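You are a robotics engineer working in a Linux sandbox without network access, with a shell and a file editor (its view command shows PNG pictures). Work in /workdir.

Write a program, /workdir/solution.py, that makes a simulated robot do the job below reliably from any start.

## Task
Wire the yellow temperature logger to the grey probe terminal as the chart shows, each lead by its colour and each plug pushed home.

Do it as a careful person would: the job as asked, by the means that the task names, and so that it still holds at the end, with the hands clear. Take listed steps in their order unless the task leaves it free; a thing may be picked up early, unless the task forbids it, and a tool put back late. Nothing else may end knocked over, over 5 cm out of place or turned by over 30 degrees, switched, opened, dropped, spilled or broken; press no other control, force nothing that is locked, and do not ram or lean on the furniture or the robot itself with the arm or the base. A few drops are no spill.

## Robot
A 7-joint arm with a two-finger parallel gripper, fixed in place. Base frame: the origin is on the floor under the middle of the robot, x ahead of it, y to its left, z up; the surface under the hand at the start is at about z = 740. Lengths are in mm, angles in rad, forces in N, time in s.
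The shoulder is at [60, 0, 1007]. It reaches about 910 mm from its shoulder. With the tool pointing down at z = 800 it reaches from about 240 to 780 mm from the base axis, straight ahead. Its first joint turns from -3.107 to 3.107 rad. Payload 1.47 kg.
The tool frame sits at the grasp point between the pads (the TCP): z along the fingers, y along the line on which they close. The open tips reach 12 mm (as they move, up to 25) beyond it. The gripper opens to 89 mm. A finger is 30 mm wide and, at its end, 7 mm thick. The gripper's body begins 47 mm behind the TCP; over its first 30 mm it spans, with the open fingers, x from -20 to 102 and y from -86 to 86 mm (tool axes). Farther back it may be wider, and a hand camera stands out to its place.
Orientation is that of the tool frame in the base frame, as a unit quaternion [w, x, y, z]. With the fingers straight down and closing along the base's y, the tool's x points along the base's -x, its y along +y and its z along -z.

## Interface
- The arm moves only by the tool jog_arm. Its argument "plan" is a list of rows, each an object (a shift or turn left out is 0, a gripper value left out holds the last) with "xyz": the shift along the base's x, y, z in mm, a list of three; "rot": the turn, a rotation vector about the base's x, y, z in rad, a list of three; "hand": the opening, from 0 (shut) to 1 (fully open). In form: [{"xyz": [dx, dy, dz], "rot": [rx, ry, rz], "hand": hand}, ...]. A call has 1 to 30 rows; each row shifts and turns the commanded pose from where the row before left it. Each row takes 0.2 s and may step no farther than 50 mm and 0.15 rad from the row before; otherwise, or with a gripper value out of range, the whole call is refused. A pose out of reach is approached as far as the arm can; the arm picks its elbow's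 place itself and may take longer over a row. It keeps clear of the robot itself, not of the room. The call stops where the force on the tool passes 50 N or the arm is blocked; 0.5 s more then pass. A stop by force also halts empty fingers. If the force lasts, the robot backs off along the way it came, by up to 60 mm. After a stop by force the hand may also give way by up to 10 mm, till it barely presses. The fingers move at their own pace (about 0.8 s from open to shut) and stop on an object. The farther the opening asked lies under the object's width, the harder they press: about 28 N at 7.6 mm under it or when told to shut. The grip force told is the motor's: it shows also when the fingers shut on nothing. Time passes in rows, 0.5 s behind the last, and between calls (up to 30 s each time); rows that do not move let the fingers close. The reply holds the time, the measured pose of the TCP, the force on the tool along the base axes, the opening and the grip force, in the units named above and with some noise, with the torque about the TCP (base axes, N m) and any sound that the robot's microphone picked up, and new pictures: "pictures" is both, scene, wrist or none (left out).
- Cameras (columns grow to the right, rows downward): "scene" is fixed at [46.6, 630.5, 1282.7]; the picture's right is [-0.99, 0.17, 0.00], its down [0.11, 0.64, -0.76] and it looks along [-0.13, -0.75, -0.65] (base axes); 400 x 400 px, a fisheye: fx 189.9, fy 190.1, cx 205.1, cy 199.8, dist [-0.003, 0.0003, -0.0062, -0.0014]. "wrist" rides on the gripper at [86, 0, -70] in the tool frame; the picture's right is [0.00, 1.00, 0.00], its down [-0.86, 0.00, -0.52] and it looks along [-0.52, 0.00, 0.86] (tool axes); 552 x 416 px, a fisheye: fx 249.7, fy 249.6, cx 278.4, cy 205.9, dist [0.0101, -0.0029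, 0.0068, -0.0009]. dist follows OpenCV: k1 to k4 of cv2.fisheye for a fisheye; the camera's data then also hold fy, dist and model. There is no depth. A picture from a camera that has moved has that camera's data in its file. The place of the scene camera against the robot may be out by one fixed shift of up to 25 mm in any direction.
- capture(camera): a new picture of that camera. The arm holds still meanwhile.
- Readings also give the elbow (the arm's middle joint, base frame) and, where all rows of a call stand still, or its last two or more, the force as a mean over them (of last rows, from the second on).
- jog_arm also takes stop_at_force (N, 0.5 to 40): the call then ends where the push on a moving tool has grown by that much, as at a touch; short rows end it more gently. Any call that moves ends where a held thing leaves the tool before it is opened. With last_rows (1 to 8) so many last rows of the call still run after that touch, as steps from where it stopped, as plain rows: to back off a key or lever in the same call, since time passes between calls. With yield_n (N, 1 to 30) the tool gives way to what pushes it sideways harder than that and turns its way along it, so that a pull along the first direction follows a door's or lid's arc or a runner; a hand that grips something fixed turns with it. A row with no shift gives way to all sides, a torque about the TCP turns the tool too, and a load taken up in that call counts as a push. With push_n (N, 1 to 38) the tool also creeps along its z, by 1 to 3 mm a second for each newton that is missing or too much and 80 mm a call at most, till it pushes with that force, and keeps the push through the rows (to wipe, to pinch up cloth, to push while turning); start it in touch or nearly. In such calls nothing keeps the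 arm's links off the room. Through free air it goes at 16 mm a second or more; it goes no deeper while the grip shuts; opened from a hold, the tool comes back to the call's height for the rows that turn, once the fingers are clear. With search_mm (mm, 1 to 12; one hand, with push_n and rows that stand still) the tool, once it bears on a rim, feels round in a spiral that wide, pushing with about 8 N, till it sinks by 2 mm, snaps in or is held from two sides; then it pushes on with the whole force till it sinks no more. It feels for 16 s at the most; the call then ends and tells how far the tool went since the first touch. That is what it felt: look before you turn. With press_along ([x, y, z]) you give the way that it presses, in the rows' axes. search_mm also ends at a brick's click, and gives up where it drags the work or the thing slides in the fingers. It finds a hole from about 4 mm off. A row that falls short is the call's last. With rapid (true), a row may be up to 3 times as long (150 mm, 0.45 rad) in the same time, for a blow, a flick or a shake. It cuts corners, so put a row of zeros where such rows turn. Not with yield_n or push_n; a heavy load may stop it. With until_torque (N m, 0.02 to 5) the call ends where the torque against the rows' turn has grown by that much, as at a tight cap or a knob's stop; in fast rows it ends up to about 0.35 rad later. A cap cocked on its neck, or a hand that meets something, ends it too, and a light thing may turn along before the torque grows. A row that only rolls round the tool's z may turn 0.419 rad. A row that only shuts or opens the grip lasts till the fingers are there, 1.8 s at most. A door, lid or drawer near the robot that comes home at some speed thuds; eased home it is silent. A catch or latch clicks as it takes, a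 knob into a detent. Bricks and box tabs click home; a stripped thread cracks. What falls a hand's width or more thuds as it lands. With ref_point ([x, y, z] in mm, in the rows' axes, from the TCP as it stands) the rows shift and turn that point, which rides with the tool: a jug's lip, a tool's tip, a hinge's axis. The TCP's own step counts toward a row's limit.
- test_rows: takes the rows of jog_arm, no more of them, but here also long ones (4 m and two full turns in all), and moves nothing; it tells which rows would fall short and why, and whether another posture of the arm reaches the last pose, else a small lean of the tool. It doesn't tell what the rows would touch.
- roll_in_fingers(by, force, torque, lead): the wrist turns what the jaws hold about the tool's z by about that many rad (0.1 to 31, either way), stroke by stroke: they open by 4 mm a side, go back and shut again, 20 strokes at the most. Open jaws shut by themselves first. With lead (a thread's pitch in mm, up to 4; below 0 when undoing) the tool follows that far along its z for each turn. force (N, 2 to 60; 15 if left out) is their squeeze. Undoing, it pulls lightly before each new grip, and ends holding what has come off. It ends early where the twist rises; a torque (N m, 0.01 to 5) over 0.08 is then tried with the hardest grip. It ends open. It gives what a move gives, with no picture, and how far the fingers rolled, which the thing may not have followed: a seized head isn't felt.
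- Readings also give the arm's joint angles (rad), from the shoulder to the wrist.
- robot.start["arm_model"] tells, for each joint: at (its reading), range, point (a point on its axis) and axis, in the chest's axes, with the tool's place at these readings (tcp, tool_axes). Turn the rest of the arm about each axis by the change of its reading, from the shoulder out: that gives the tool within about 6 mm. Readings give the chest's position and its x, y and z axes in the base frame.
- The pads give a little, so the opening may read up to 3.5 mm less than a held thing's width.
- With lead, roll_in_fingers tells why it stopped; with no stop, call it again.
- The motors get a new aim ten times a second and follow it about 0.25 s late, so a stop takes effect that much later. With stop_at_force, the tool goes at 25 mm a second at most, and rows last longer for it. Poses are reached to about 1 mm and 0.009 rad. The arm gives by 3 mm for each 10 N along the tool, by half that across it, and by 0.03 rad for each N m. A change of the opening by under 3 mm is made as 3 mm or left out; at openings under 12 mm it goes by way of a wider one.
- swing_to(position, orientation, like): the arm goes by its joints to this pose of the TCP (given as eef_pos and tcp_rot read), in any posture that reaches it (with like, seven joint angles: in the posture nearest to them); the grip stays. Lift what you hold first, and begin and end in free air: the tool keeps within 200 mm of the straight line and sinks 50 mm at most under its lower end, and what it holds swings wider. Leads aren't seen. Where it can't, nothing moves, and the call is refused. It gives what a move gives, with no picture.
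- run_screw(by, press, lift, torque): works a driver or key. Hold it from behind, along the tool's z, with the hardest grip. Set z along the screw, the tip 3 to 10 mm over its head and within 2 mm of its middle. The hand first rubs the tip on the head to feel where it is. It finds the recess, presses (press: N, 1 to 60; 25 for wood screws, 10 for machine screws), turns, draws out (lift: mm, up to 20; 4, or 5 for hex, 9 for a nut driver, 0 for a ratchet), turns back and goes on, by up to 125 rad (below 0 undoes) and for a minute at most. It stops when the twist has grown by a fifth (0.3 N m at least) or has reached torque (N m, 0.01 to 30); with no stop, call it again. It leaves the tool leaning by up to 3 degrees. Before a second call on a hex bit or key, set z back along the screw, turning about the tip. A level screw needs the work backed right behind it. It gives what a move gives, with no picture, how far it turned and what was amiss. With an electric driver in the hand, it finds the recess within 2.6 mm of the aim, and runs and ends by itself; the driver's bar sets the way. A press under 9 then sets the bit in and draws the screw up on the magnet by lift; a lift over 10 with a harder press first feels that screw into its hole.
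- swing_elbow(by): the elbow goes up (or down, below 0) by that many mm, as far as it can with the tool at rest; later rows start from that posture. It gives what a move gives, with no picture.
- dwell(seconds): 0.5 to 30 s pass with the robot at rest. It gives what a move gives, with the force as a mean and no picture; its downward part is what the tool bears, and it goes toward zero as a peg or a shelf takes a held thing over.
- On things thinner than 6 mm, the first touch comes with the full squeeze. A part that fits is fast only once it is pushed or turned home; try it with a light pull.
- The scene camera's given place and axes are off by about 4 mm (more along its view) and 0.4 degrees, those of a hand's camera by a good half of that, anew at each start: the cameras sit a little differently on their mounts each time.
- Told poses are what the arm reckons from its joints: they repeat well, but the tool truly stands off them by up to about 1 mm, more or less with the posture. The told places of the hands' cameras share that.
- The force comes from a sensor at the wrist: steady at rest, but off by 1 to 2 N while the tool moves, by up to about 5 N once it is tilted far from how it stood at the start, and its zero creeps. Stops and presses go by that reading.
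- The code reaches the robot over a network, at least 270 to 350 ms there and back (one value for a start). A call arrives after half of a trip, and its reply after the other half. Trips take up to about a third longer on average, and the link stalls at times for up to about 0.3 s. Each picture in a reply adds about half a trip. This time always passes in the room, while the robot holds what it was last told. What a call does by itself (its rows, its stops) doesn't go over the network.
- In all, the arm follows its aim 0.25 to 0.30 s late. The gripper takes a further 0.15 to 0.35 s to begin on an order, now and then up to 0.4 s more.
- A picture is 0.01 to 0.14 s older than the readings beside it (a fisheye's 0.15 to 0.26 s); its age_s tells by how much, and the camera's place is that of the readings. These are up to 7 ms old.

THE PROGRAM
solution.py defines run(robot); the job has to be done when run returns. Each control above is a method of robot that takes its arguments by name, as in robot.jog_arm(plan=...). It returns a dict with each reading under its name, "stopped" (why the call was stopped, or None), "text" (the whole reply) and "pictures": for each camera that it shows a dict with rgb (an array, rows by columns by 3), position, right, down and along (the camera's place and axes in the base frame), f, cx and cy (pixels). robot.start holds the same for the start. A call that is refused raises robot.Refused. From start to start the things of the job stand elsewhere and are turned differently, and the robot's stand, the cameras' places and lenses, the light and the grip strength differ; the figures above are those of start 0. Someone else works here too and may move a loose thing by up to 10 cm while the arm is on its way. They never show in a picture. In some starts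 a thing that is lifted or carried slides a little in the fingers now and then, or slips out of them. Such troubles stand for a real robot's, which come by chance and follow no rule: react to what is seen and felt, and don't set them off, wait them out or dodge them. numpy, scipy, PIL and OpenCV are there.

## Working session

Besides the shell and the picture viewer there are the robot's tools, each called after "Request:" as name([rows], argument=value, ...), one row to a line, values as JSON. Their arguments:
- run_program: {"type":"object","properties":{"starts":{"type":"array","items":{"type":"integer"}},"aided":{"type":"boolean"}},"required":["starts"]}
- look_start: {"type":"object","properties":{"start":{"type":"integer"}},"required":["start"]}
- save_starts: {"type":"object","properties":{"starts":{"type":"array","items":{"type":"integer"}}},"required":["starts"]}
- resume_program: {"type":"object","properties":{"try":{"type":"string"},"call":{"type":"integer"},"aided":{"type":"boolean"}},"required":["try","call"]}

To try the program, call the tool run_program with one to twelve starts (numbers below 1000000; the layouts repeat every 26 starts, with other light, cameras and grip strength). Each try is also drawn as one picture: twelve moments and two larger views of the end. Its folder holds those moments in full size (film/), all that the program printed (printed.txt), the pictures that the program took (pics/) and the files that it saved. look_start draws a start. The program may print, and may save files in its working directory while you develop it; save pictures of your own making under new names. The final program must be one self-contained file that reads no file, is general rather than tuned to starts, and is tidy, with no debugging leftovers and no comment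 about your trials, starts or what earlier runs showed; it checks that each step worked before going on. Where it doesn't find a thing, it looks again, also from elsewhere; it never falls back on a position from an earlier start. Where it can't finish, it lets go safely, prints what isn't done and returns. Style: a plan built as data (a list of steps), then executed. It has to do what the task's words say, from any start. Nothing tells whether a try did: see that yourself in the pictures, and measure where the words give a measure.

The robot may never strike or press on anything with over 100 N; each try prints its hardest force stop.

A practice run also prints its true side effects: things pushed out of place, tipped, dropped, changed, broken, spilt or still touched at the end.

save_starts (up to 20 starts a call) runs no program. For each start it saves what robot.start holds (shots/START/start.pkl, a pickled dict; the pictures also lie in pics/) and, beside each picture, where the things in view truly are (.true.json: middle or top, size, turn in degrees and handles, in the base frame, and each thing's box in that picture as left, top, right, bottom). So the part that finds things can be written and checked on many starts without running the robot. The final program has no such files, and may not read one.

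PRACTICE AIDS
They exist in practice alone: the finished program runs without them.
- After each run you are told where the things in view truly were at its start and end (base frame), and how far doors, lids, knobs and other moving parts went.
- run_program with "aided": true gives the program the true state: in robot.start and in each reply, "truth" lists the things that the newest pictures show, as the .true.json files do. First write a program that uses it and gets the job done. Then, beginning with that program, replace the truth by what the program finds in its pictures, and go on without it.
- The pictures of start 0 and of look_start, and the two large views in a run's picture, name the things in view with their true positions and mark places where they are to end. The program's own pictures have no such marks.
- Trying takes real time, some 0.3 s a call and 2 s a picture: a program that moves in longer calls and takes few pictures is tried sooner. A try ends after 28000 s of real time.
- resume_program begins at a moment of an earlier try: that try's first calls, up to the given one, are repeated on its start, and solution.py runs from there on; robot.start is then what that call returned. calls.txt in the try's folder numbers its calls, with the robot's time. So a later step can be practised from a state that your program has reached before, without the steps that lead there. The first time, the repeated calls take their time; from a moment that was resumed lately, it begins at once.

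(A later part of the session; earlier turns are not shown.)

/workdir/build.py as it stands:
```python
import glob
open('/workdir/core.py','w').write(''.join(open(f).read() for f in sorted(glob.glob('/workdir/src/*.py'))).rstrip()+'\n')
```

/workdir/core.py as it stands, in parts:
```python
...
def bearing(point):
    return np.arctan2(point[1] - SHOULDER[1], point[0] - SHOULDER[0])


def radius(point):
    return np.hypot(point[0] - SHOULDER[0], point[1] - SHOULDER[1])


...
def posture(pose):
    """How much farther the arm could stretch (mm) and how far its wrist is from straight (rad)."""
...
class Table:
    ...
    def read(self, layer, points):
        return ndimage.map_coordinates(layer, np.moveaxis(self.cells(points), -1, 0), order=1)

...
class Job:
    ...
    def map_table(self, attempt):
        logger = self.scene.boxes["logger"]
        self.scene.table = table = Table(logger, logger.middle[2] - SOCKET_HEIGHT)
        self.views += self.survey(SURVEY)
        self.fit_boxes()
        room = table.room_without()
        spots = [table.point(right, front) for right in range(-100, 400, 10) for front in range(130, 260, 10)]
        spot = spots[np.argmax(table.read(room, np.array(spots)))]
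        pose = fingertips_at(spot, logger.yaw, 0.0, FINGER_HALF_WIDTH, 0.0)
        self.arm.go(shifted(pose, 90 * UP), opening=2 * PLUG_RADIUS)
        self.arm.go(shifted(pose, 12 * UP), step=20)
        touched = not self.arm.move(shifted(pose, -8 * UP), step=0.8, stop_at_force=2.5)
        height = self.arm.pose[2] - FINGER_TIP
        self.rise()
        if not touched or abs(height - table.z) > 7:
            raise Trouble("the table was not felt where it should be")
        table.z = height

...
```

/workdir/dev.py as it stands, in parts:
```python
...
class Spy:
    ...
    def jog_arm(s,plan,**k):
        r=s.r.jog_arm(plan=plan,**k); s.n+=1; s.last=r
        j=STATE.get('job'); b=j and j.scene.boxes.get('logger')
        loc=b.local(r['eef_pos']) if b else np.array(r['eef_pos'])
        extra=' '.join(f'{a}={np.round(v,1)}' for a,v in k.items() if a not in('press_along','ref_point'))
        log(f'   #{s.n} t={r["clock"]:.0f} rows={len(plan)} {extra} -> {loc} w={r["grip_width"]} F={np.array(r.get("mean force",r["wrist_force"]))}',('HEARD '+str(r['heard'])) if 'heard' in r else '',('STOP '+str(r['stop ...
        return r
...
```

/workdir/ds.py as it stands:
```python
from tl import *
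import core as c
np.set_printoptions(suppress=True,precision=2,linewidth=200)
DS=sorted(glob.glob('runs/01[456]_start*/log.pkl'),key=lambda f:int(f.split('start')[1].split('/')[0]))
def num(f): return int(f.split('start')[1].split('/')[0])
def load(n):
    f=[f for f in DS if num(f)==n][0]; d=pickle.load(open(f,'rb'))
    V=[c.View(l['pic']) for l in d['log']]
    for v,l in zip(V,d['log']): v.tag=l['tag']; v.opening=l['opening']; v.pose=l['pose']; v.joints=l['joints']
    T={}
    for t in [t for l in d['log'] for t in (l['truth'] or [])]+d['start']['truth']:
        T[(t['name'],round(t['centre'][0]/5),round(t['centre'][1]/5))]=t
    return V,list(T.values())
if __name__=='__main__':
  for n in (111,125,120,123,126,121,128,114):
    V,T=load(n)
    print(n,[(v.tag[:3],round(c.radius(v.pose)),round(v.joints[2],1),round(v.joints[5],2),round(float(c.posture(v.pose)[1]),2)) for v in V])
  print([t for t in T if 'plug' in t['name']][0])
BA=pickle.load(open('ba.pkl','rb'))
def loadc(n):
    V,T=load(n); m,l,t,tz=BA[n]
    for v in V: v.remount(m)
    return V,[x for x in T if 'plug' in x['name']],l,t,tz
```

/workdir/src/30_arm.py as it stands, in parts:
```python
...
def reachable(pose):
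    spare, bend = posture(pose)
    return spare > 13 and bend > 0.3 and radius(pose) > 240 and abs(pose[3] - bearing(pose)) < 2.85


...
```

```bash
cd /workdir && python3 - <<'E'
from ds import *
for n in (109,112,113,120,121,123,126):
    V,T,l,t,tz=loadc(n)
    for v in V:
        if v.tag in('leads','top'):
            sp,b=c.posture(v.pose)
            print(n,v.tag,'r %.0f spare %.0f bend %.2f'%(c.radius(v.pose),sp,b),'rel yaw %.2f'%(v.pose[3]-c.bearing(v.pose)),'err',np.round([v.pose[3]-l.yaw,v.pose[4]-.3,v.pose[5]],3),np.array(v.joints))
d=pickle.load(open(DS[0],'rb'))['start']['arm_model']; print([j['range'] for j in d['joints']] if 'joints' in d else d)
E
```

```text
109 leads r 625 spare 128 bend 0.82 rel yaw -0.94 err [ 0. -0.  0.] [ 0.72  0.5   0.31  1.66 -0.51  0.9   1.32]
109 leads r 486 spare 276 bend 0.58 rel yaw -0.70 err [ 0.    0.01 -0.  ] [ 0.47  0.02  0.26  2.31 -0.38  0.62  1.05]
109 leads r 390 spare 379 bend 0.50 rel yaw -0.33 err [-0.01 -0.01  0.  ] [ 0.33 -0.33 -0.01  2.69 -0.22  0.5   0.54]
109 leads r 375 spare 398 bend 0.48 rel yaw 0.18 err [ 0.  0. -0.] [ 0.19 -0.43 -0.46  2.76 -0.27  0.49 -0.01]
109 top r 474 spare 307 bend 0.44 rel yaw -0.03 err [ 0.  0. -0.] [ 0.37 -0.04 -0.38  2.44 -0.07  0.44  0.09]
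112 leads r 539 spare 217 bend 0.67 rel yaw -0.82 err [-0.01 -0.01  0.  ] [ 0.3   0.24  0.62  2.07 -0.55  0.76  1.27]
112 leads r 421 spare 346 bend 0.51 rel yaw -0.50 err [ 0.01  0.   -0.01] [ 0.12 -0.23  0.44  2.58 -0.14  0.51  0.66]
112 leads r 370 spare 403 bend 0.48 rel yaw -0.04 err [-0.   -0.    0.01] [ 0.05 -0.42 -0.01  2.78 -0.03  0.48  0.06]
112 leads r 410 spare 359 bend 0.50 rel yaw 0.45 err [ 0.  0. -0.] [-0.03 -0.28 -0.47  2.63  0.04  0.5  -0.54]
112 top r 484 spare 296 bend 0.46 rel yaw 0.20 err [ 0. -0. -0.] [ 0.11 -0.01 -0.32  2.4   0.13  0.46 -0.33]
113 leads r 671 spare 86 bend 0.89 rel yaw -0.88 err [ 0.01 -0.    0.01] [ 1.96  0.64 -0.25  1.45 -0.12  0.89  1.01]
113 leads r 539 spare 227 bend 0.61 rel yaw -0.65 err [ 0.01  0.   -0.  ] [ 1.85  0.18 -0.32  2.13 -0.24  0.62  0.89]
113 leads r 449 spare 326 bend 0.47 rel yaw -0.31 err [ 0.01  0.   -0.  ] [ 1.62 -0.14 -0.47  2.5  -0.33  0.5   0.6 ]
113 leads r 430 spare 347 bend 0.45 rel yaw 0.12 err [ 0.01  0.   -0.  ] [ 1.54 -0.29 -0.87  2.57 -0.37  0.48  0.13]
113 top r 533 spare 251 bend 0.48 rel yaw -0.05 err [ 0.01  0.   -0.  ] [ 1.7   0.2  -0.82  2.22  0.26  0.49 -0.12]
120 leads r 603 spare 152 bend 0.77 rel yaw -0.89 err [ 0.    0.01 -0.  ] [ 1.27  0.41 -0.26  1.8  -0.21  0.78  1.1 ]
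120 leads r 469 spare 295 bend 0.55 rel yaw -0.64 err [ 0. -0.  0.] [ 1.12 -0.04 -0.36  2.39 -0.36  0.58  0.97]
120 leads r 388 spare 384 bend 0.48 rel yaw -0.23 err [ 0.01 -0.   -0.  ] [ 0.92 -0.4  -0.61  2.69 -0.57  0.56  0.68]
120 leads r 390 spare 382 bend 0.48 rel yaw 0.25 err [-0. -0. -0.] [ 0.72 -0.56 -0.98  2.67 -0.67  0.6   0.2 ]
120 top r 483 spare 300 bend 0.44 rel yaw 0.04 err [0. 0. 0.] [ 1.37 -0.07 -1.35  2.41 -0.12  0.44  0.04]
121 leads r 557 spare 197 bend 0.71 rel yaw -0.87 err [-0.01 -0.    0.  ] [ 0.43  0.33  0.68  1.97 -0.62  0.83  1.36]
121 leads r 429 spare 336 bend 0.52 rel yaw -0.57 err [-0.  0. -0.] [ 0.19 -0.2   0.56  2.54 -0.14  0.53  0.75]
121 leads r 363 spare 410 bend 0.49 rel yaw -0.12 err [-0.  0.  0.] [ 0.16 -0.45  0.1   2.81  0.01  0.48  0.14]
121 leads r 390 spare 377 bend 0.51 rel yaw 0.39 err [ 0. -0.  0.] [ 0.04 -0.34 -0.36  2.69  0.01  0.5  -0.45]
121 top r 470 spare 309 bend 0.45 rel yaw 0.14 err [-0. -0.  0.] [ 0.17 -0.05 -0.2   2.45  0.08  0.45 -0.21]
123 leads r 561 spare 195 bend 0.70 rel yaw -0.83 err [ 0.01 -0.   -0.  ] [ 0.9   0.27 -0.07  1.99 -0.33  0.73  1.13]
123 leads r 438 spare 329 bend 0.51 rel yaw -0.54 err [0. 0. 0.] [ 0.71 -0.14 -0.19  2.51 -0.38  0.55  0.88]
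123 leads r 379 spare 395 bend 0.47 rel yaw -0.10 err [-0. -0. -0.] [ 0.55 -0.43 -0.55  2.73 -0.5   0.54  0.48]
123 leads r 406 spare 364 bend 0.49 rel yaw 0.39 err [-0.  0.  0.] [ 0.49 -0.48 -1.03  2.62 -0.53  0.56 -0.05]
123 top r 486 spare 294 bend 0.46 rel yaw 0.15 err [ 0. -0.  0.] [ 1.06 -0.01 -1.29  2.39  0.09  0.46 -0.23]
126 leads r 614 spare 138 bend 0.81 rel yaw -0.93 err [-0.01  0.   -0.01] [ 1.12  0.46 -0.28  1.73 -0.18  0.81  1.12]
126 leads r 474 spare 288 bend 0.57 rel yaw -0.69 err [-0.01 -0.    0.01] [ 1.01 -0.02 -0.38  2.36 -0.36  0.6   1.02]
126 leads r 384 spare 386 bend 0.49 rel yaw -0.30 err [-0.01 -0.   -0.  ] [ 0.8  -0.42 -0.62  2.69 -0.61  0.59  0.79]
126 leads r 375 spare 396 bend 0.49 rel yaw 0.21 err [-0.01 -0.    0.  ] [ 0.55 -0.63 -0.97  2.71 -0.76  0.65  0.31]
126 top r 472 spare 310 bend 0.44 rel yaw -0.01 err [-0.01  0.   -0.  ] [ 1.15 -0.15 -1.27  2.44 -0.32  0.46  0.24]
{'at': [1.02364, 0.03595, 0.02059, 1.66382, -0.00105, 1.44164, -2.09684], 'range': [[-3.05433, 3.05433], [-2.02458, 2.05949], [-3.05433, 3.05433], [-0.05236, 3.15905], [-3.05433, 3.05433], [-1.65806, 3.10669], [-3.05433, 3.05433]], 'point': [[60.0, 0.0, 0.0], [60.0, 0.0, 0.0], [65.5, 9.0, 292.8], [91.8, 54.3, 290.9], [267.6, 356.6, 323.7], [267.6, 356.6, 323.7], [305.8, 422.3, 226.8]], 'axis': [[0.0, 0.0, 1.0], [-0.854, 0.5202, 0.0], [0.0187, 0.0307, 0.9994], [-0.8646, 0.5025, 0.0007], [0.4983, 0.8574, -0.1286], [-0.8646, 0.5024, -0.0002], [0.0003, 0.0001, -1.0]], 'slides': [False, False, False, False, False, False, False], 'tcp': [305.8, 422.3, 77.0], 'tool_axes': [[-1.0, 0.0004, -0.0003], [0.0004, 1.0, 0.0001], [0.0003, 0.0001, -1.0]]}
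```

```bash
cd /workdir && sed -i 's/return spare > 13 and bend > 0.3 and radius/return spare > 13 and radius/' src/30_arm.py && python3 build.py && python3 - <<'E'
s=open('/workdir/dev.py').read()
s=s.replace('''w={r["grip_width"]} F=''','''w={r["grip_width"]} j3={r["joint angles"][2]:.1f} j6={r["joint angles"][5]:.2f} F=''')
open('/workdir/dev.py','w').write(s)
E
```

```text
(no output)
```

Request:
run_program(starts=[104,109,112,113], aided=true)

```text
start 104: the program ran to its end; ended at 54 s after 22 calls; force stops 0; side effects: none; picture: runs/017_start104/film.png
truly, at the start (base frame, mm): blue lead middle [378.0, 183.0, 744.0]; blue plug middle [512.0, 191.0, 747.0], turned -72.0 degrees; blue plug middle [501.0, 240.0, 748.0], turned -71.0 degrees; white lead middle [569.0, -57.0, 743.0]; white plug middle [630.0, 81.0, 748.0], turned -17.0 degrees; white plug middle [698.0, -7.0, 748.0], turned -47.0 degrees; green lead middle [437.0, 340.0, 743.0]; green plug middle [374.0, 482.0, 748.0], turned 9.0 degrees; green plug middle [449.0, 463.0, 748.0], turned 26.0 degrees; red lead middle [615.0, -131.0, 743.0]; red plug middle [708.0, -24.0, 748.0], turned -35.0 degrees; red plug middle [749.0, -95.0, 748.0], turned -69.0 degrees; orange lead middle [528.0, 124.0, 744.0]; orange plug middle [573.0, 255.0, 748.0], turned -31.0 degrees; orange plug middle [618.0, 228.0, 748.0], turned -31.0 degrees; black lead middle [518.0, 61.0, 744.0]
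truly, at the end (base frame, mm): blue lead middle [378.0, 183.0, 744.0]; blue plug middle [512.0, 191.0, 747.0], turned -72.0 degrees; blue plug middle [501.0, 240.0, 748.0], turned -71.0 degrees; white lead middle [569.0, -57.0, 743.0]; white plug middle [630.0, 81.0, 748.0], turned -17.0 degrees; white plug middle [698.0, -7.0, 748.0], turned -47.0 degrees; green lead middle [437.0, 340.0, 743.0]; green plug middle [374.0, 482.0, 748.0], turned 9.0 degrees; green plug middle [449.0, 463.0, 748.0], turned 26.0 degrees; red lead middle [615.0, -131.0, 743.0]; red plug middle [708.0, -24.0, 748.0], turned -35.0 degrees; red plug middle [749.0, -95.0, 748.0], turned -69.0 degrees; orange lead middle [528.0, 124.0, 744.0]; orange plug middle [573.0, 255.0, 748.0], turned -31.0 degrees; orange plug middle [618.0, 228.0, 748.0], turned -31.0 degrees; black lead middle [518.0, 61.0, 744.0]
read the chart: the chart's words do not match the terminal's labels
read the chart: the chart's words do not match the terminal's labels
read the chart: the chart is not in view
Not done: read the chart
HOME 0 sim 54 real 45 calls 22 maps 0

start 109: the program ran to its end; ended at 918 s after 393 calls; force stops 0; side effects: none; picture: runs/017_start109/film.png
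truly, at the start (base frame, mm): blue lead middle [389.0, 191.0, 748.0]; blue plug middle [516.0, 270.0, 751.0], turned -64.0 degrees; blue plug middle [525.0, 188.0, 751.0], turned -72.0 degrees; white lead middle [361.0, -56.0, 748.0]; white plug middle [479.0, -21.0, 751.0], turned -93.0 degrees; white plug middle [513.0, -76.0, 751.0], turned -90.0 degrees; green lead middle [336.0, 443.0, 747.0]; green plug middle [476.0, 459.0, 751.0], turned -127.0 degrees; green plug middle [436.0, 315.0, 751.0], turned -117.0 degrees; red lead middle [448.0, -113.0, 747.0]; red plug middle [594.0, -154.0, 751.0], turned -116.0 degrees; red plug middle [545.0, -165.0, 751.0], turned -78.0 degrees; orange lead middle [427.0, 397.0, 747.0]; orange plug middle [582.0, 444.0, 751.0], turned -74.0 degrees; orange plug middle [531.0, 327.0, 751.0], turned -72.0 degrees; black lead middle [442.0, 177.0, 748.0]
truly, at the end (base frame, mm): blue lead middle [437.0, 331.0, 755.0]; blue plug middle [598.0, 396.0, 788.0], turned -92.0 degrees; blue plug middle [525.0, 212.0, 751.0], turned -94.0 degrees; white lead middle [515.0, 231.0, 768.0]; white plug middle [597.0, 355.0, 788.0], turned -92.0 degrees; white plug middle [586.0, 96.0, 788.0], turned -93.0 degrees; green lead middle [452.0, 404.0, 758.0]; green plug middle [595.0, 315.0, 788.0], turned -92.0 degrees; green plug middle [391.0, 300.0, 751.0], turned -152.0 degrees; red lead middle [524.0, 110.0, 781.0]; red plug middle [594.0, 275.0, 788.0], turned -92.0 degrees; red plug middle [580.0, -65.0, 788.0], turned -93.0 degrees; orange lead middle [433.0, 295.0, 757.0]; orange plug middle [520.0, 418.0, 751.0], turned -55.0 degrees; orange plug middle [592.0, 235.0, 788.0], turned -93.0 degrees; black lead middle [470.0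, 139.0, 761.0]
read the chart: a word cannot be made out
plug in end 4 of 12: the plug did not snap home
plug in end 5 of 12: the plug did not snap home
plug in end 8 of 12: the arm did not get to [ 491. -171.  880.]: stopped in row 4: the arm was blocked (forearm on something outside); the commanded pose is now the measured one
plug in end 8 of 12: the arm did not get to [285. -44. 880.]: None
plug in end 8 of 12: the arm did not get to [285. -44. 880.]: None
plug in end 8 of 12: the arm did not get to [285. -44. 880.]: None
plug in end 8 of 12: the arm did not get to [285. -44. 880.]: None
plug in end 8 of 12: the arm did not get to [285. -44. 880.]: None
Not done: plug in end 8 of 12
HOME 7 sim 917 real 1170 calls 393 maps 10

start 112: the program ran to its end; ended at 2205 s after 1059 calls; force stops 0; side effects: none; picture: runs/017_start112/film.png
truly, at the start (base frame, mm): blue lead middle [401.0, 32.0, 748.0]; blue plug middle [484.0, 141.0, 746.0], turned -59.0 degrees; blue plug middle [501.0, 90.0, 746.0], turned -22.0 degrees; white lead middle [259.0, -62.0, 740.0]; white plug middle [403.0, -44.0, 746.0], turned -127.0 degrees; white plug middle [374.0, -132.0, 746.0], turned -97.0 degrees; green lead middle [426.0, 384.0, 742.0]; green plug middle [575.0, 430.0, 746.0], turned -89.0 degrees; green plug middle [548.0, 328.0, 746.0], turned -86.0 degrees; red lead middle [370.0, -215.0, 742.0]; red plug middle [503.0, -187.0, 746.0], turned -85.0 degrees; red plug middle [505.0, -285.0, 746.0], turned -113.0 degrees; orange lead middle [358.0, 259.0, 742.0]; orange plug middle [455.0, 280.0, 746.0], turned -115.0 degrees; orange plug middle [516.0, 220.0, 746.0], turned -119.0 degrees; black lead middle [406.0, 14.0, 743.0]
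truly, at the end (base frame, mm): blue lead middle [477.0, 170.0, 778.0]; blue plug middle [573.0, 301.0, 783.0], turned -89.0 degrees; blue plug middle [458.0, 64.0, 766.0], turned -132.0 degrees; white lead middle [484.0, 134.0, 773.0]; white plug middle [575.0, 1.0, 782.0], turned -90.0 degrees; white plug middle [574.0, 261.0, 783.0], turned -89.0 degrees; green lead middle [511.0, 52.0, 771.0]; green plug middle [574.0, 221.0, 783.0], turned -89.0 degrees; green plug middle [576.0, -119.0, 783.0], turned -90.0 degrees; red lead middle [422.0, -36.0, 756.0]; red plug middle [576.0, -158.0, 783.0], turned -91.0 degrees; orange lead middle [523.0, -16.0, 765.0]; orange plug middle [574.0, 141.0, 783.0], turned -89.0 degrees; orange plug middle [571.0, -198.0, 782.0], turned -90.0 degrees; black lead middle [463.0, 44.0, 762.0]; black plug middle [575.0, 102.0, 783.0], turned -90.0 degrees
plug in end 1 of 12: the plug did not snap home
plug in end 2 of 12: the plug did not snap home
plug in end 2 of 12: the plug did not snap home
plug in end 2 of 12: the arm did not get to [ 542. -159.  834.]: stopped in row 4: the arm was blocked (forearm on something outside); the commanded pose is now the measured one
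plug in end 2 of 12: the plug did not snap home
plug in end 3 of 12: the arm did not get to [ 484. -277.  874.]: stopped in row 4: the arm was blocked (forearm on something outside); the commanded pose is now the measured one
plug in end 3 of 12: the arm did not get to [ 484. -278.  875.]: stopped in row 4: the arm was blocked (forearm on something outside); the commanded pose is now the measured one
plug in end 3 of 12: the arm did not get to [569. 430. 875.]: None
plug in end 4 of 12: the arm did not get to [467. 260. 832.]: stopped in row 17: the force on the tool changed by as much as was asked; the commanded pose now lies on the row's line, as far along as the tool got
plug in end 5 of 12: the fingers came down on something
plug in end 7 of 12: the arm did not get to [281.  99. 875.]: None
plug in end 9 of 12: the fingers came down on a cord
plug in end 9 of 12: the fingers came down on a cord
plug in end 9 of 12: the fingers came down on a cord
plug in end 9 of 12: the pin did not find the socket
plug in end 9 of 12: the arm did not get to [281.  99. 875.]: None
plug in end 9 of 12: no loose plug is in reach
Not done: plug in end 9 of 12
HOME 8 sim 2205 real 3058 calls 1059 maps 30

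start 113: the program ran to its end; ended at 2276 s after 1101 calls; force stops 0; side effects: none; picture: runs/017_start113/film.png
truly, at the start (base frame, mm): blue lead middle [121.0, 511.0, 750.0]; blue plug middle [174.0, 602.0, 753.0], turned -86.0 degrees; blue plug middle [249.0, 597.0, 753.0], turned -61.0 degrees; white lead middle [295.0, 279.0, 750.0]; white plug middle [382.0, 372.0, 753.0], turned -52.0 degrees; white plug middle [411.0, 366.0, 753.0], turned -53.0 degrees; green lead middle [-32.0, 588.0, 749.0]; green plug middle [49.0, 721.0, 753.0], turned -36.0 degrees; green plug middle [52.0, 666.0, 753.0], turned -34.0 degrees; red lead middle [483.0, 171.0, 740.0]; red plug middle [438.0, 307.0, 753.0], turned -2.0 degrees; red plug middle [588.0, 293.0, 754.0], turned -16.0 degrees; orange lead middle [61.0, 555.0, 749.0]; orange plug middle [92.0, 649.0, 753.0], turned -75.0 degrees; orange plug middle [203.0, 641.0, 753.0], turned -66.0 degrees; black lead middle [204.0, 270.0, 749.0]
truly, at the end (base frame, mm): blue lead middle [229.0, 365.0, 750.0]; blue plug middle [152.0, 460.0, 753.0], turned -29.0 degrees; blue plug middle [379.0, 476.0, 753.0], turned -68.0 degrees; white lead middle [290.0, 412.0, 758.0]; white plug middle [356.0, 513.0, 790.0], turned -43.0 degrees; white plug middle [153.0, 388.0, 753.0], turned 105.0 degrees; green lead middle [279.0, 500.0, 782.0]; green plug middle [195.0, 664.0, 790.0], turned -43.0 degrees; green plug middle [443.0, 432.0, 790.0], turned -43.0 degrees; red lead middle [414.0, 266.0, 762.0]; red plug middle [472.0, 404.0, 790.0], turned -42.0 degrees; red plug middle [569.0, 272.0, 753.0], turned -59.0 degrees; orange lead middle [328.0, 437.0, 772.0]; orange plug middle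 [254.0, 609.0, 790.0], turned -42.0 degrees; orange plug middle [502.0, 377.0, 790.0], turned -45.0 degrees; black lead middle [275.0, 418.0, 768.0]
read the chart: the chart's words do not match the terminal's labels
plug in end 1 of 12: the plug did not snap home
plug in end 2 of 12: the arm did not get to [307. 402. 844.]: stopped in row 2: the force on the tool changed by as much as was asked; the commanded pose now lies on the row's line, as far along as the tool got
plug in end 2 of 12: the plug did not snap home
plug in end 3 of 12: the arm did not get to [ 91. 610. 842.]: stopped in row 3: the arm was blocked (arm near the robot's body); the commanded pose is now the measured one
plug in end 3 of 12: the arm did not get to [476. 349. 844.]: stopped in row 3: the arm was blocked (forearm on something outside); the commanded pose is now the measured one
plug in end 4 of 12: the arm did not get to [435. 230. 882.]: stopped in row 18: the arm was blocked (forearm on something outside); the commanded pose is now the measured one
plug in end 4 of 12: the plug did not snap home
plug in end 6 of 12: the pin did not find the socket
plug in end 6 of 12: the pin did not find the socket
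plug in end 6 of 12: the arm did not get to [564. 271. 882.]: stopped in row 3: the arm was blocked (forearm on something outside); the commanded pose is now the measured one
plug in end 6 of 12: the arm did not get to [563. 271. 882.]: stopped in row 3: the arm was blocked (forearm on something outside); the commanded pose is now the measured one
plug in end 6 of 12: the arm did not get to [530. 249. 881.]: stopped in row 4: the arm was blocked (forearm on something outside); the commanded pose is now the measured one
plug in end 8 of 12: no plug came free
plug in end 8 of 12: the fingers closed to 0.0 mm, not on a cord
plug in end 8 of 12: the arm did not get to [227. 407. 882.]: stopped in row 10: the arm was blocked (forearm on something outside); the commanded pose is now the measured one
plug in end 8 of 12: the arm did not get to [227. 408. 882.]: stopped in row 10: the arm was blocked (forearm on something outside); the commanded pose is now the measured one
plug in end 8 of 12: the arm did not get to [227. 408. 882.]: stopped in row 10: the arm was blocked (forearm on something outside); the commanded pose is now the measured one
plug in end 8 of 12: the arm did not get to [227. 408. 882.]: stopped in row 10: the arm was blocked (forearm on something outside); the commanded pose is now the measured one
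Not done: plug in end 8 of 12
HOME 7 sim 2276 real 2800 calls 1101 maps 32
```

```bash
cd /workdir; head -150 runs/017_start109/log.txt | cut -c1-190 | sed -e 's/stopped in row/row/; s/: the force on the tool changed by as much as was as.*/ force/; s/stop_at_force/saf/'
```

```text
find_logger real=0 0
   #1 t=2 rows=5  -> [386.7 181.3 960.3] w=88.8 j3=-0.2 j6=0.79 F=[-0.1  0.1  0.2]   
   #2 picture 0
find_terminal real=2 0
   #3 t=5 rows=6  -> [ -0.8  70.  114.5] w=88.8 j3=-0.1 j6=0.60 F=[-0.1 -0.1  0. ]   
   #4 picture 1
   #5 t=8 rows=8  -> [271.1  69.9 115.5] w=88.8 j3=-0.3 j6=0.40 F=[-0.2  0.   0.2]   
   #6 picture 2
read_wiring real=7 0
   #7 t=11 rows=6  -> [199.6   9.9 284.1] w=88.8 j3=-0.2 j6=0.68 F=[ 0.4 -0.1  0.1]   
   #8 picture 3
   #9 t=16 rows=21  -> [120.9 190.2 200.6] w=88.8 j3=0.1 j6=1.17 F=[ 0.  -0.1  0.2]   
   #10 t=18 rows=6  -> [119.9 190.2 200.4] w=88.8 j3=0.2 j6=1.17 F=[0.1 0.  0. ]   
   #11 t=24 rows=8  -> [299.8  58.9  94.5] w=88.8 j3=-0.1 j6=0.42 F=[ 0.3  0.1 -0.2]   
   #12 picture 4
!! read_wiring: a word cannot be made out
read_wiring real=21 1
   #13 t=27 rows=8  -> [119.  191.1 200.7] w=88.8 j3=0.2 j6=1.16 F=[ 0.3 -0.1  0. ]   
   #14 t=32 rows=21  -> [128.2  46.3 269. ] w=88.8 j3=0.1 j6=1.08 F=[-0.1 -0.2 -0.1]   
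   #15 t=34 rows=6  -> [130.3  10.  285.4] w=88.8 j3=0.1 j6=0.71 F=[ 0.  -0.1  0. ]   
   #16 picture 5
   #17 t=40 rows=21  -> [120.4 190.1 199.9] w=88.8 j3=0.3 j6=1.16 F=[-0.3  0.   0. ]   
   #18 t=42 rows=7  -> [120.4 190.1 200. ] w=88.8 j3=0.4 j6=1.16 F=[-0.1  0.1  0.1]   
   #19 t=47 rows=7  -> [284.8  59.7  94.5] w=88.8 j3=0.1 j6=0.43 F=[ 0.  -0.5 -0.1]   
   #20 picture 6
map_table real=38 0
   #21 t=50 rows=5  -> [388.7 165.6  90.1] w=88.8 j3=-0.1 j6=0.43 F=[ 0.4  0.  -0.2]   
   #22 picture 7
   #23 t=52 rows=6  -> [190.5 169.3  90.1] w=88.8 j3=0.4 j6=0.45 F=[ 0.  -0.1 -0.2]   
   #24 picture 8
   #25 t=55 rows=6  -> [ -0.  169.8  90.5] w=88.8 j3=0.8 j6=0.61 F=[ 0.4  0.  -0.3]   
   #26 picture 9
   #27 t=58 rows=6  -> [-190.2  135.    90.2] w=88.8 j3=0.7 j6=1.01 F=[-0.1 -0.1  0.3]   
   #28 picture 10
   #29 t=63 rows=12  -> [231.1 201.9  70.1] w=13.9 j3=0.6 j6=0.77 F=[0.2 0.1 0.4]   
   #30 t=65 rows=5  -> [230.1 202.   -8.1] w=13.9 j3=0.6 j6=0.46 F=[-0.2  0.2  0.3]   
   #31 t=69 rows=21 saf=2.5 -> [230.2 201.5 -20.5] w=13.9 j3=0.6 j6=0.41 F=[ 0.3 -0.1  0.1]  STOP row 17 force
   #32 t=71 rows=6  -> [230.2 201.9  91.2] w=13.9 j3=0.5 j6=0.85 F=[ 0.1 -0.2  0.1]   
wire_one_end real=55 0
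choose_grasp real=55
   #33 t=73 rows=6  -> [391.8 166.3  89.8] w=88.8 j3=0.2 j6=0.45 F=[0.1 0.  0.1]   
   #34 picture 11
   #35 t=76 rows=7  -> [188.6 172.4  90.3] w=88.8 j3=0.7 j6=0.46 F=[ 0.1 -0.2  0. ]   
   #36 picture 12
   #37 t=80 rows=6  -> [  0.8 171.7  89.4] w=88.8 j3=1.7 j6=0.54 F=[-0.2  0.2 -0.1]   
   #38 picture 13
   #39 t=83 rows=6  -> [-189.3  138.    89.3] w=88.8 j3=2.3 j6=0.84 F=[ 0.3 -0.3 -0.1]   
   #40 picture 14
   #41 t=87 rows=10  -> [135.7  99.8  90.4] w=88.8 j3=1.7 j6=0.68 F=[ 0.  -0.2 -0.1]   
   #42 picture 15
   truth blue plug along 82.7 across -36.8 z 1.0 yaw -58.7 tilt 90 table 1.7
pick real=70 [black at [180.8  45.6] yaw -0.67 pitch 0.38 open 25.5 clutter 0 score 1.28 cost 76 -> logger5]
   #43 t=90 rows=3  -> [180.3  45.2  90.8] w=25.6 j3=1.8 j6=0.59 F=[-0.2 -0.2  0.1]   
   #44 t=92 rows=4  -> [181.   45.8  44. ] w=25.6 j3=2.0 j6=0.48 F=[ 0.1 -0.3  0. ]   
   #45 t=93 rows=4  -> [180.7  45.8   8.3] w=25.6 j3=2.1 j6=0.39 F=[ 0.4 -0.1  0.4]   
   #46 t=96 rows=7 saf=3 -> [180.4  45.6  -8.1] w=25.6 j3=2.2 j6=0.35 F=[0.3 0.  0.3]   
   #47 t=98 rows=9 saf=2.5 -> [180.   45.3 -15.3] w=25.6 j3=2.2 j6=0.35 F=[ 0.1 -0.2  0.1]   
   #48 t=100 rows=3  -> [180.1  45.3 -15.1] w=14.8 j3=2.2 j6=0.34 F=[ 0.2 -0.1  0.3]   
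carry real=78 [black at [180.8  45.6] yaw -0.67 pitch 0.38 open 25.5 clutter 0 score 1.28 cost 76 -> logger5]
   #49 t=109 rows=15 saf=8 -> [101.1 126.5  51.8] w=14.8 j3=1.7 j6=0.23 F=[ 0.3 -0.5  0.1]   
   #50 picture 16
check_hold real=99 [black at [180.8  45.6] yaw -0.67 pitch 0.38 open 25.5 clutter 0 score 1.28 cost 76 -> logger5] 
   held blue plug along 21.8 across 15.8 z -67.1 yaw 9.1 tilt 87
insert real=99 [black at [180.8  45.6] yaw -0.67 pitch 0.38 open 25.5 clutter 0 score 1.28 cost 76 -> logger5]
   #51 t=111 rows=5  -> [101.2  49.4  52.1] w=14.8 j3=2.3 j6=0.29 F=[-0.2  0.1  0. ]   
   #52 t=113 rows=4  -> [100.6  47.2  22.5] w=14.8 j3=2.4 j6=0.22 F=[ 0.3 -0.3  0.1]   
   #53 t=116 rows=17 saf=3 -> [100.7  37.6  22.3] w=14.8 j3=2.4 j6=0.24 F=[-0.3  0.2 -0.4]  STOP row 12 force
   #54 t=134 rows=2 push_n=9 search_mm=5 -> [99.9 28.6 23.4] w=14.4 j3=2.4 j6=0.30 F=[-7.6 -0.5 -0.3]   [6.1, 0.3, 1.1]
   #55 t=136 rows=8 push_n=18 yield_n=1 -> [100.2  28.   21.7] w=14.4 j3=2.4 j6=0.25 F=[-17.4   0.    0.7]   
   #56 t=139 rows=3  -> [100.3  28.1  21.7] w=22.3 j3=2.4 j6=0.25 F=[-0.1  0.1 -0.2]   
push_from_behind real=154 End(colour='black', box='logger', index=5, home=False) 14.4
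   #57 t=141 rows=7  -> [100.6  45.1  24.1] w=22.3 j3=2.4 j6=0.79 F=[-0.1  0.   0.1]   
   #58 t=144 rows=3  -> [101.2  46.5  24.3] w=8.8 j3=2.4 j6=0.78 F=[-1.7  0.1  0.7]   
   #59 t=146 rows=8 push_n=22 yield_n=1 -> [100.1  45.2  25.6] w=9.2 j3=2.4 j6=0.84 F=[-18.6   0.1   3.7]   
   #60 t=149 rows=8 push_n=27 yield_n=1 -> [100.6  41.4  26.5] w=9.2 j3=2.4 j6=0.85 F=[-24.4   0.5   1.9] HEARD snap  
   #61 t=150 rows=3  -> [101.5  42.1  27.5] w=9.2 j3=2.4 j6=0.81 F=[-8.1  1.7 -4.3]   
   #62 t=152 rows=3  -> [101.5  42.2  27.5] w=22.1 j3=2.4 j6=0.82 F=[-0.3  0.1  0.3]   
   #63 t=154 rows=4  -> [102.6  36.5  95.2] w=22.1 j3=2.3 j6=0.94 F=[-0.1 -0.2  0.1]   
wire_one_end real=173 0
choose_grasp real=173
   #64 t=157 rows=9  -> [390.  166.9  90.3] w=88.3 j3=2.1 j6=0.59 F=[-0.1  0.1  0.1]   
   #65 picture 17
   #66 t=160 rows=6  -> [189.8 172.7  89.8] w=88.3 j3=2.5 j6=0.54 F=[ 0.2 -0.3  0.2]   
   #67 picture 18
   #68 t=163 rows=6  -> [  0.5 172.4  89.8] w=88.3 j3=2.6 j6=0.57 F=[ 0.  -0.1 -0.2]   
   #69 picture 19
   #70 t=166 rows=6  -> [-189.7  137.7   89.4] w=88.3 j3=2.7 j6=0.81 F=[0. 0. 0.]   
   #71 picture 20
   #72 t=170 rows=11  -> [175.5 137.2  89.8] w=88.3 j3=2.2 j6=0.75 F=[ 0.1 -0.2  0.3]   
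   #73 picture 21
   truth white plug along -28.6 across 100.0 z 1.0 yaw -37.7 tilt 90 table 0.7
pick real=189 [black at [217.3  82.8] yaw -0.67 pitch 0.2 open 25.5 clutter 0 score 1.30 cost -914 -> terminal2]
   #74 t=173 rows=3  -> [217.6  83.3  90.7] w=25.6 j3=2.0 j6=0.69 F=[-0.1 -0.3  0.2]   
   #75 t=175 rows=4  -> [217.8  82.7  42.8] w=25.6 j3=2.1 j6=0.53 F=[ 0.  -0.2  0.1]   
   #76 t=176 rows=4  -> [217.1  82.8   7.2] w=25.6 j3=2.2 j6=0.45 F=[-0.3 -0.2  0. ]   
   #77 t=179 rows=7 saf=3 -> [216.3  82.4 -10.2] w=25.6 j3=2.3 j6=0.41 F=[-0.2 -0.3  0.1]   
   #78 t=181 rows=8 saf=2.5 -> [217.3  82.9 -17. ] w=25.6 j3=2.3 j6=0.39 F=[ 0.2 -0.2  0.2]   
   #79 t=183 rows=3  -> [217.1  82.6 -16.8] w=14.8 j3=2.3 j6=0.38 F=[ 0.1 -0.1  0.4]   
carry real=198 [black at [217.3  82.8] yaw -0.67 pitch 0.2 open 25.5 clutter 0 score 1.30 cost -914 -> terminal2]
   #80 t=191 rows=15 saf=8 -> [279.6 123.   51.1] w=14.8 j3=1.8 j6=0.48 F=[-0.2  0.  -0.2]   
   #81 picture 22
check_hold real=220 [black at [217.3  82.8] yaw -0.67 pitch 0.2 open 25.5 clutter 0 score 1.30 cost -914 -> terminal2] 
   held white plug along -2.2 across -40.7 z -68.8 yaw -0.9 tilt 90
insert real=220 [black at [217.3  82.8] yaw -0.67 pitch 0.2 open 25.5 clutter 0 score 1.30 cost -914 -> terminal2]
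   #82 t=194 rows=5  -> [280.4  46.2  50.5] w=14.8 j3=1.1 j6=0.55 F=[-0.2 -0.1 -0.1]   
   #83 t=195 rows=4  -> [279.7  42.7  21.2] w=14.8 j3=0.9 j6=0.50 F=[ 0.  -0.1  0.3]   
   #84 t=199 rows=16 saf=3 -> [279.8  32.8  20. ] w=14.8 j3=0.9 j6=0.52 F=[-0.8  0.7 -1.8]  STOP row 12 force
   #85 t=216 rows=2 push_n=9 search_mm=5 -> [280.1  25.8  19.9] w=14.4 j3=0.9 j6=0.53 F=[-7.6 -0.4 -0.6]   [5.7, -0.5, -0.1]
   #86 t=219 rows=8 push_n=18 yield_n=1 -> [279.2  21.7  18.7] w=14.4 j3=0.8 j6=0.48 F=[-16.5   1.8  -0.3] HEARD snap  
   #87 t=221 rows=3  -> [279.2  21.8  18.7] w=22.3 j3=0.8 j6=0.48 F=[-0.5 -0.2 -0.1]   
   #88 t=223 rows=4  -> [280.8  13.2  94.2] w=22.3 j3=1.0 j6=0.57 F=[0.1 0.  0.6]   
wire_one_end real=268 0
choose_grasp real=268
   #89 t=225 rows=6  -> [390.3 167.5  90. ] w=88.8 j3=0.7 j6=0.54 F=[-0.1 -0.1  0.1]   
   #90 picture 23
   #91 t=228 rows=7  -> [190.2 172.1  89.7] w=88.8 j3=1.0 j6=0.56 F=[-0.3  0.4  0.1]   
   #92 picture 24
   #93 t=231 rows=6  -> [  0.1 172.1  89.9] w=88.8 j3=1.6 j6=0.65 F=[-0.3 -0.2  0.2]   
   #94 picture 25
   #95 t=234 rows=6  -> [-189.8  138.    89.6] w=88.8 j3=2.0 j6=0.94 F=[-0.2  0.1  0.2]   
   #96 picture 26
   #97 t=240 rows=16  -> [376.2 158.1  90.4] w=88.8 j3=0.6 j6=0.51 F=[-0.3  0.2  0.5]   
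   #98 picture 27
   truth white plug along 1.5 across 0.6 z 1.0 yaw 0.0 tilt 89 table 0.7
pick real=284 [white at [372.2  87.6] yaw 0.04 pitch 0.2 open 22.5 clutter 0 score 1.32 cost 79 -> terminal0]
   #99 t=243 rows=3  -> [372.2  87.4  90.7] w=22.3 j3=0.8 j6=0.57 F=[-0.2  0.2  0.2]   
   #100 t=244 rows=4  -> [371.1  87.1  42.6] w=22.3 j3=0.8 j6=0.42 F=[-0.1 -0.2  0.5]   
   #101 t=246 rows=4  -> [372.8  87.9   8. ] w=22.3 j3=0.7 j6=0.31 F=[-0.2 -0.1  0.3]   
   #102 t=248 rows=8 saf=3 -> [372.2  87.1 -11.3] w=22.3 j3=0.6 j6=0.27 F=[-0.1 -0.3  0.2]   
   #103 t=251 rows=7 saf=2.5 -> [372.2  87.5 -16.4] w=22.3 j3=0.6 j6=0.26 F=[ 0.  -0.3  0. ]   
   #104 t=253 rows=3  -> [372.   87.6 -17.3] w=14.4 j3=0.6 j6=0.26 F=[-0.1 -0.1  0.1]   
carry real=292 [white at [372.2  87.6] yaw 0.04 pitch 0.2 open 22.5 clutter 0 score 1.32 cost 79 -> terminal0]
   #105 t=264 rows=18 saf=8 -> [198.8 122.7  51.9] w=14.4 j3=1.3 j6=0.44 F=[0.1 0.2 0.2]   
   #106 picture 28
check_hold real=316 [white at [372.2  87.6] yaw 0.04 pitch 0.2 open 22.5 clutter 0 score 1.32 cost 79 -> terminal0] 
   held white plug along -2.2 across -0.4 z -0.6 yaw -0.2 tilt 89
insert real=316 [white at [372.2  87.6] yaw 0.04 pitch 0.2 open 22.5 clutter 0 score 1.32 cost 79 -> terminal0]
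   #107 t=267 rows=5  -> [199.4  45.8  49.8] w=14.4 j3=1.0 j6=0.58 F=[-0.2  0.  -0.2]   
   #108 t=268 rows=4  -> [199.   44.4  20.5] w=14.4 j3=0.9 j6=0.55 F=[ 0.  -0.4  0.2]   
   #109 t=272 rows=17 saf=3 -> [199.3  29.6  20. ] w=14.4 j3=0.9 j6=0.56 F=[ 1.9  0.6 -3.3]  STOP row 14 force
   #110 t=275 rows=8 push_n=18 yield_n=1 -> [199.4  20.   20.2] w=14.4 j3=0.9 j6=0.60 F=[-11.8  -0.4   2.3] HEARD snap  
   #111 t=277 rows=3  -> [199.4  20.   20.2] w=22.3 j3=0.9 j6=0.60 F=[-0.3 -0.1  0.2]   
   #112 t=279 rows=4  -> [199.6  11.2  91.9] w=22.3 j3=1.0 j6=0.71 F=[-0.1  0.   0. ]   
wire_one_end real=337 0
choose_grasp real=337
   #113 t=281 rows=8  -> [390.8 167.5  90.1] w=88.8 j3=0.6 j6=0.52 F=[-0.2 -0.2  0.1]   
   #114 picture 29
   #115 t=284 rows=7  -> [190.  172.1  90.4] w=88.8 j3=1.0 j6=0.56 F=[ 0.1 -0.2  0.1]   
   #116 picture 30
   #117 t=287 rows=6  -> [  0.7 172.6  90.1] w=88.8 j3=1.6 j6=0.63 F=[-0.1 -0.4 -0.2]   
```

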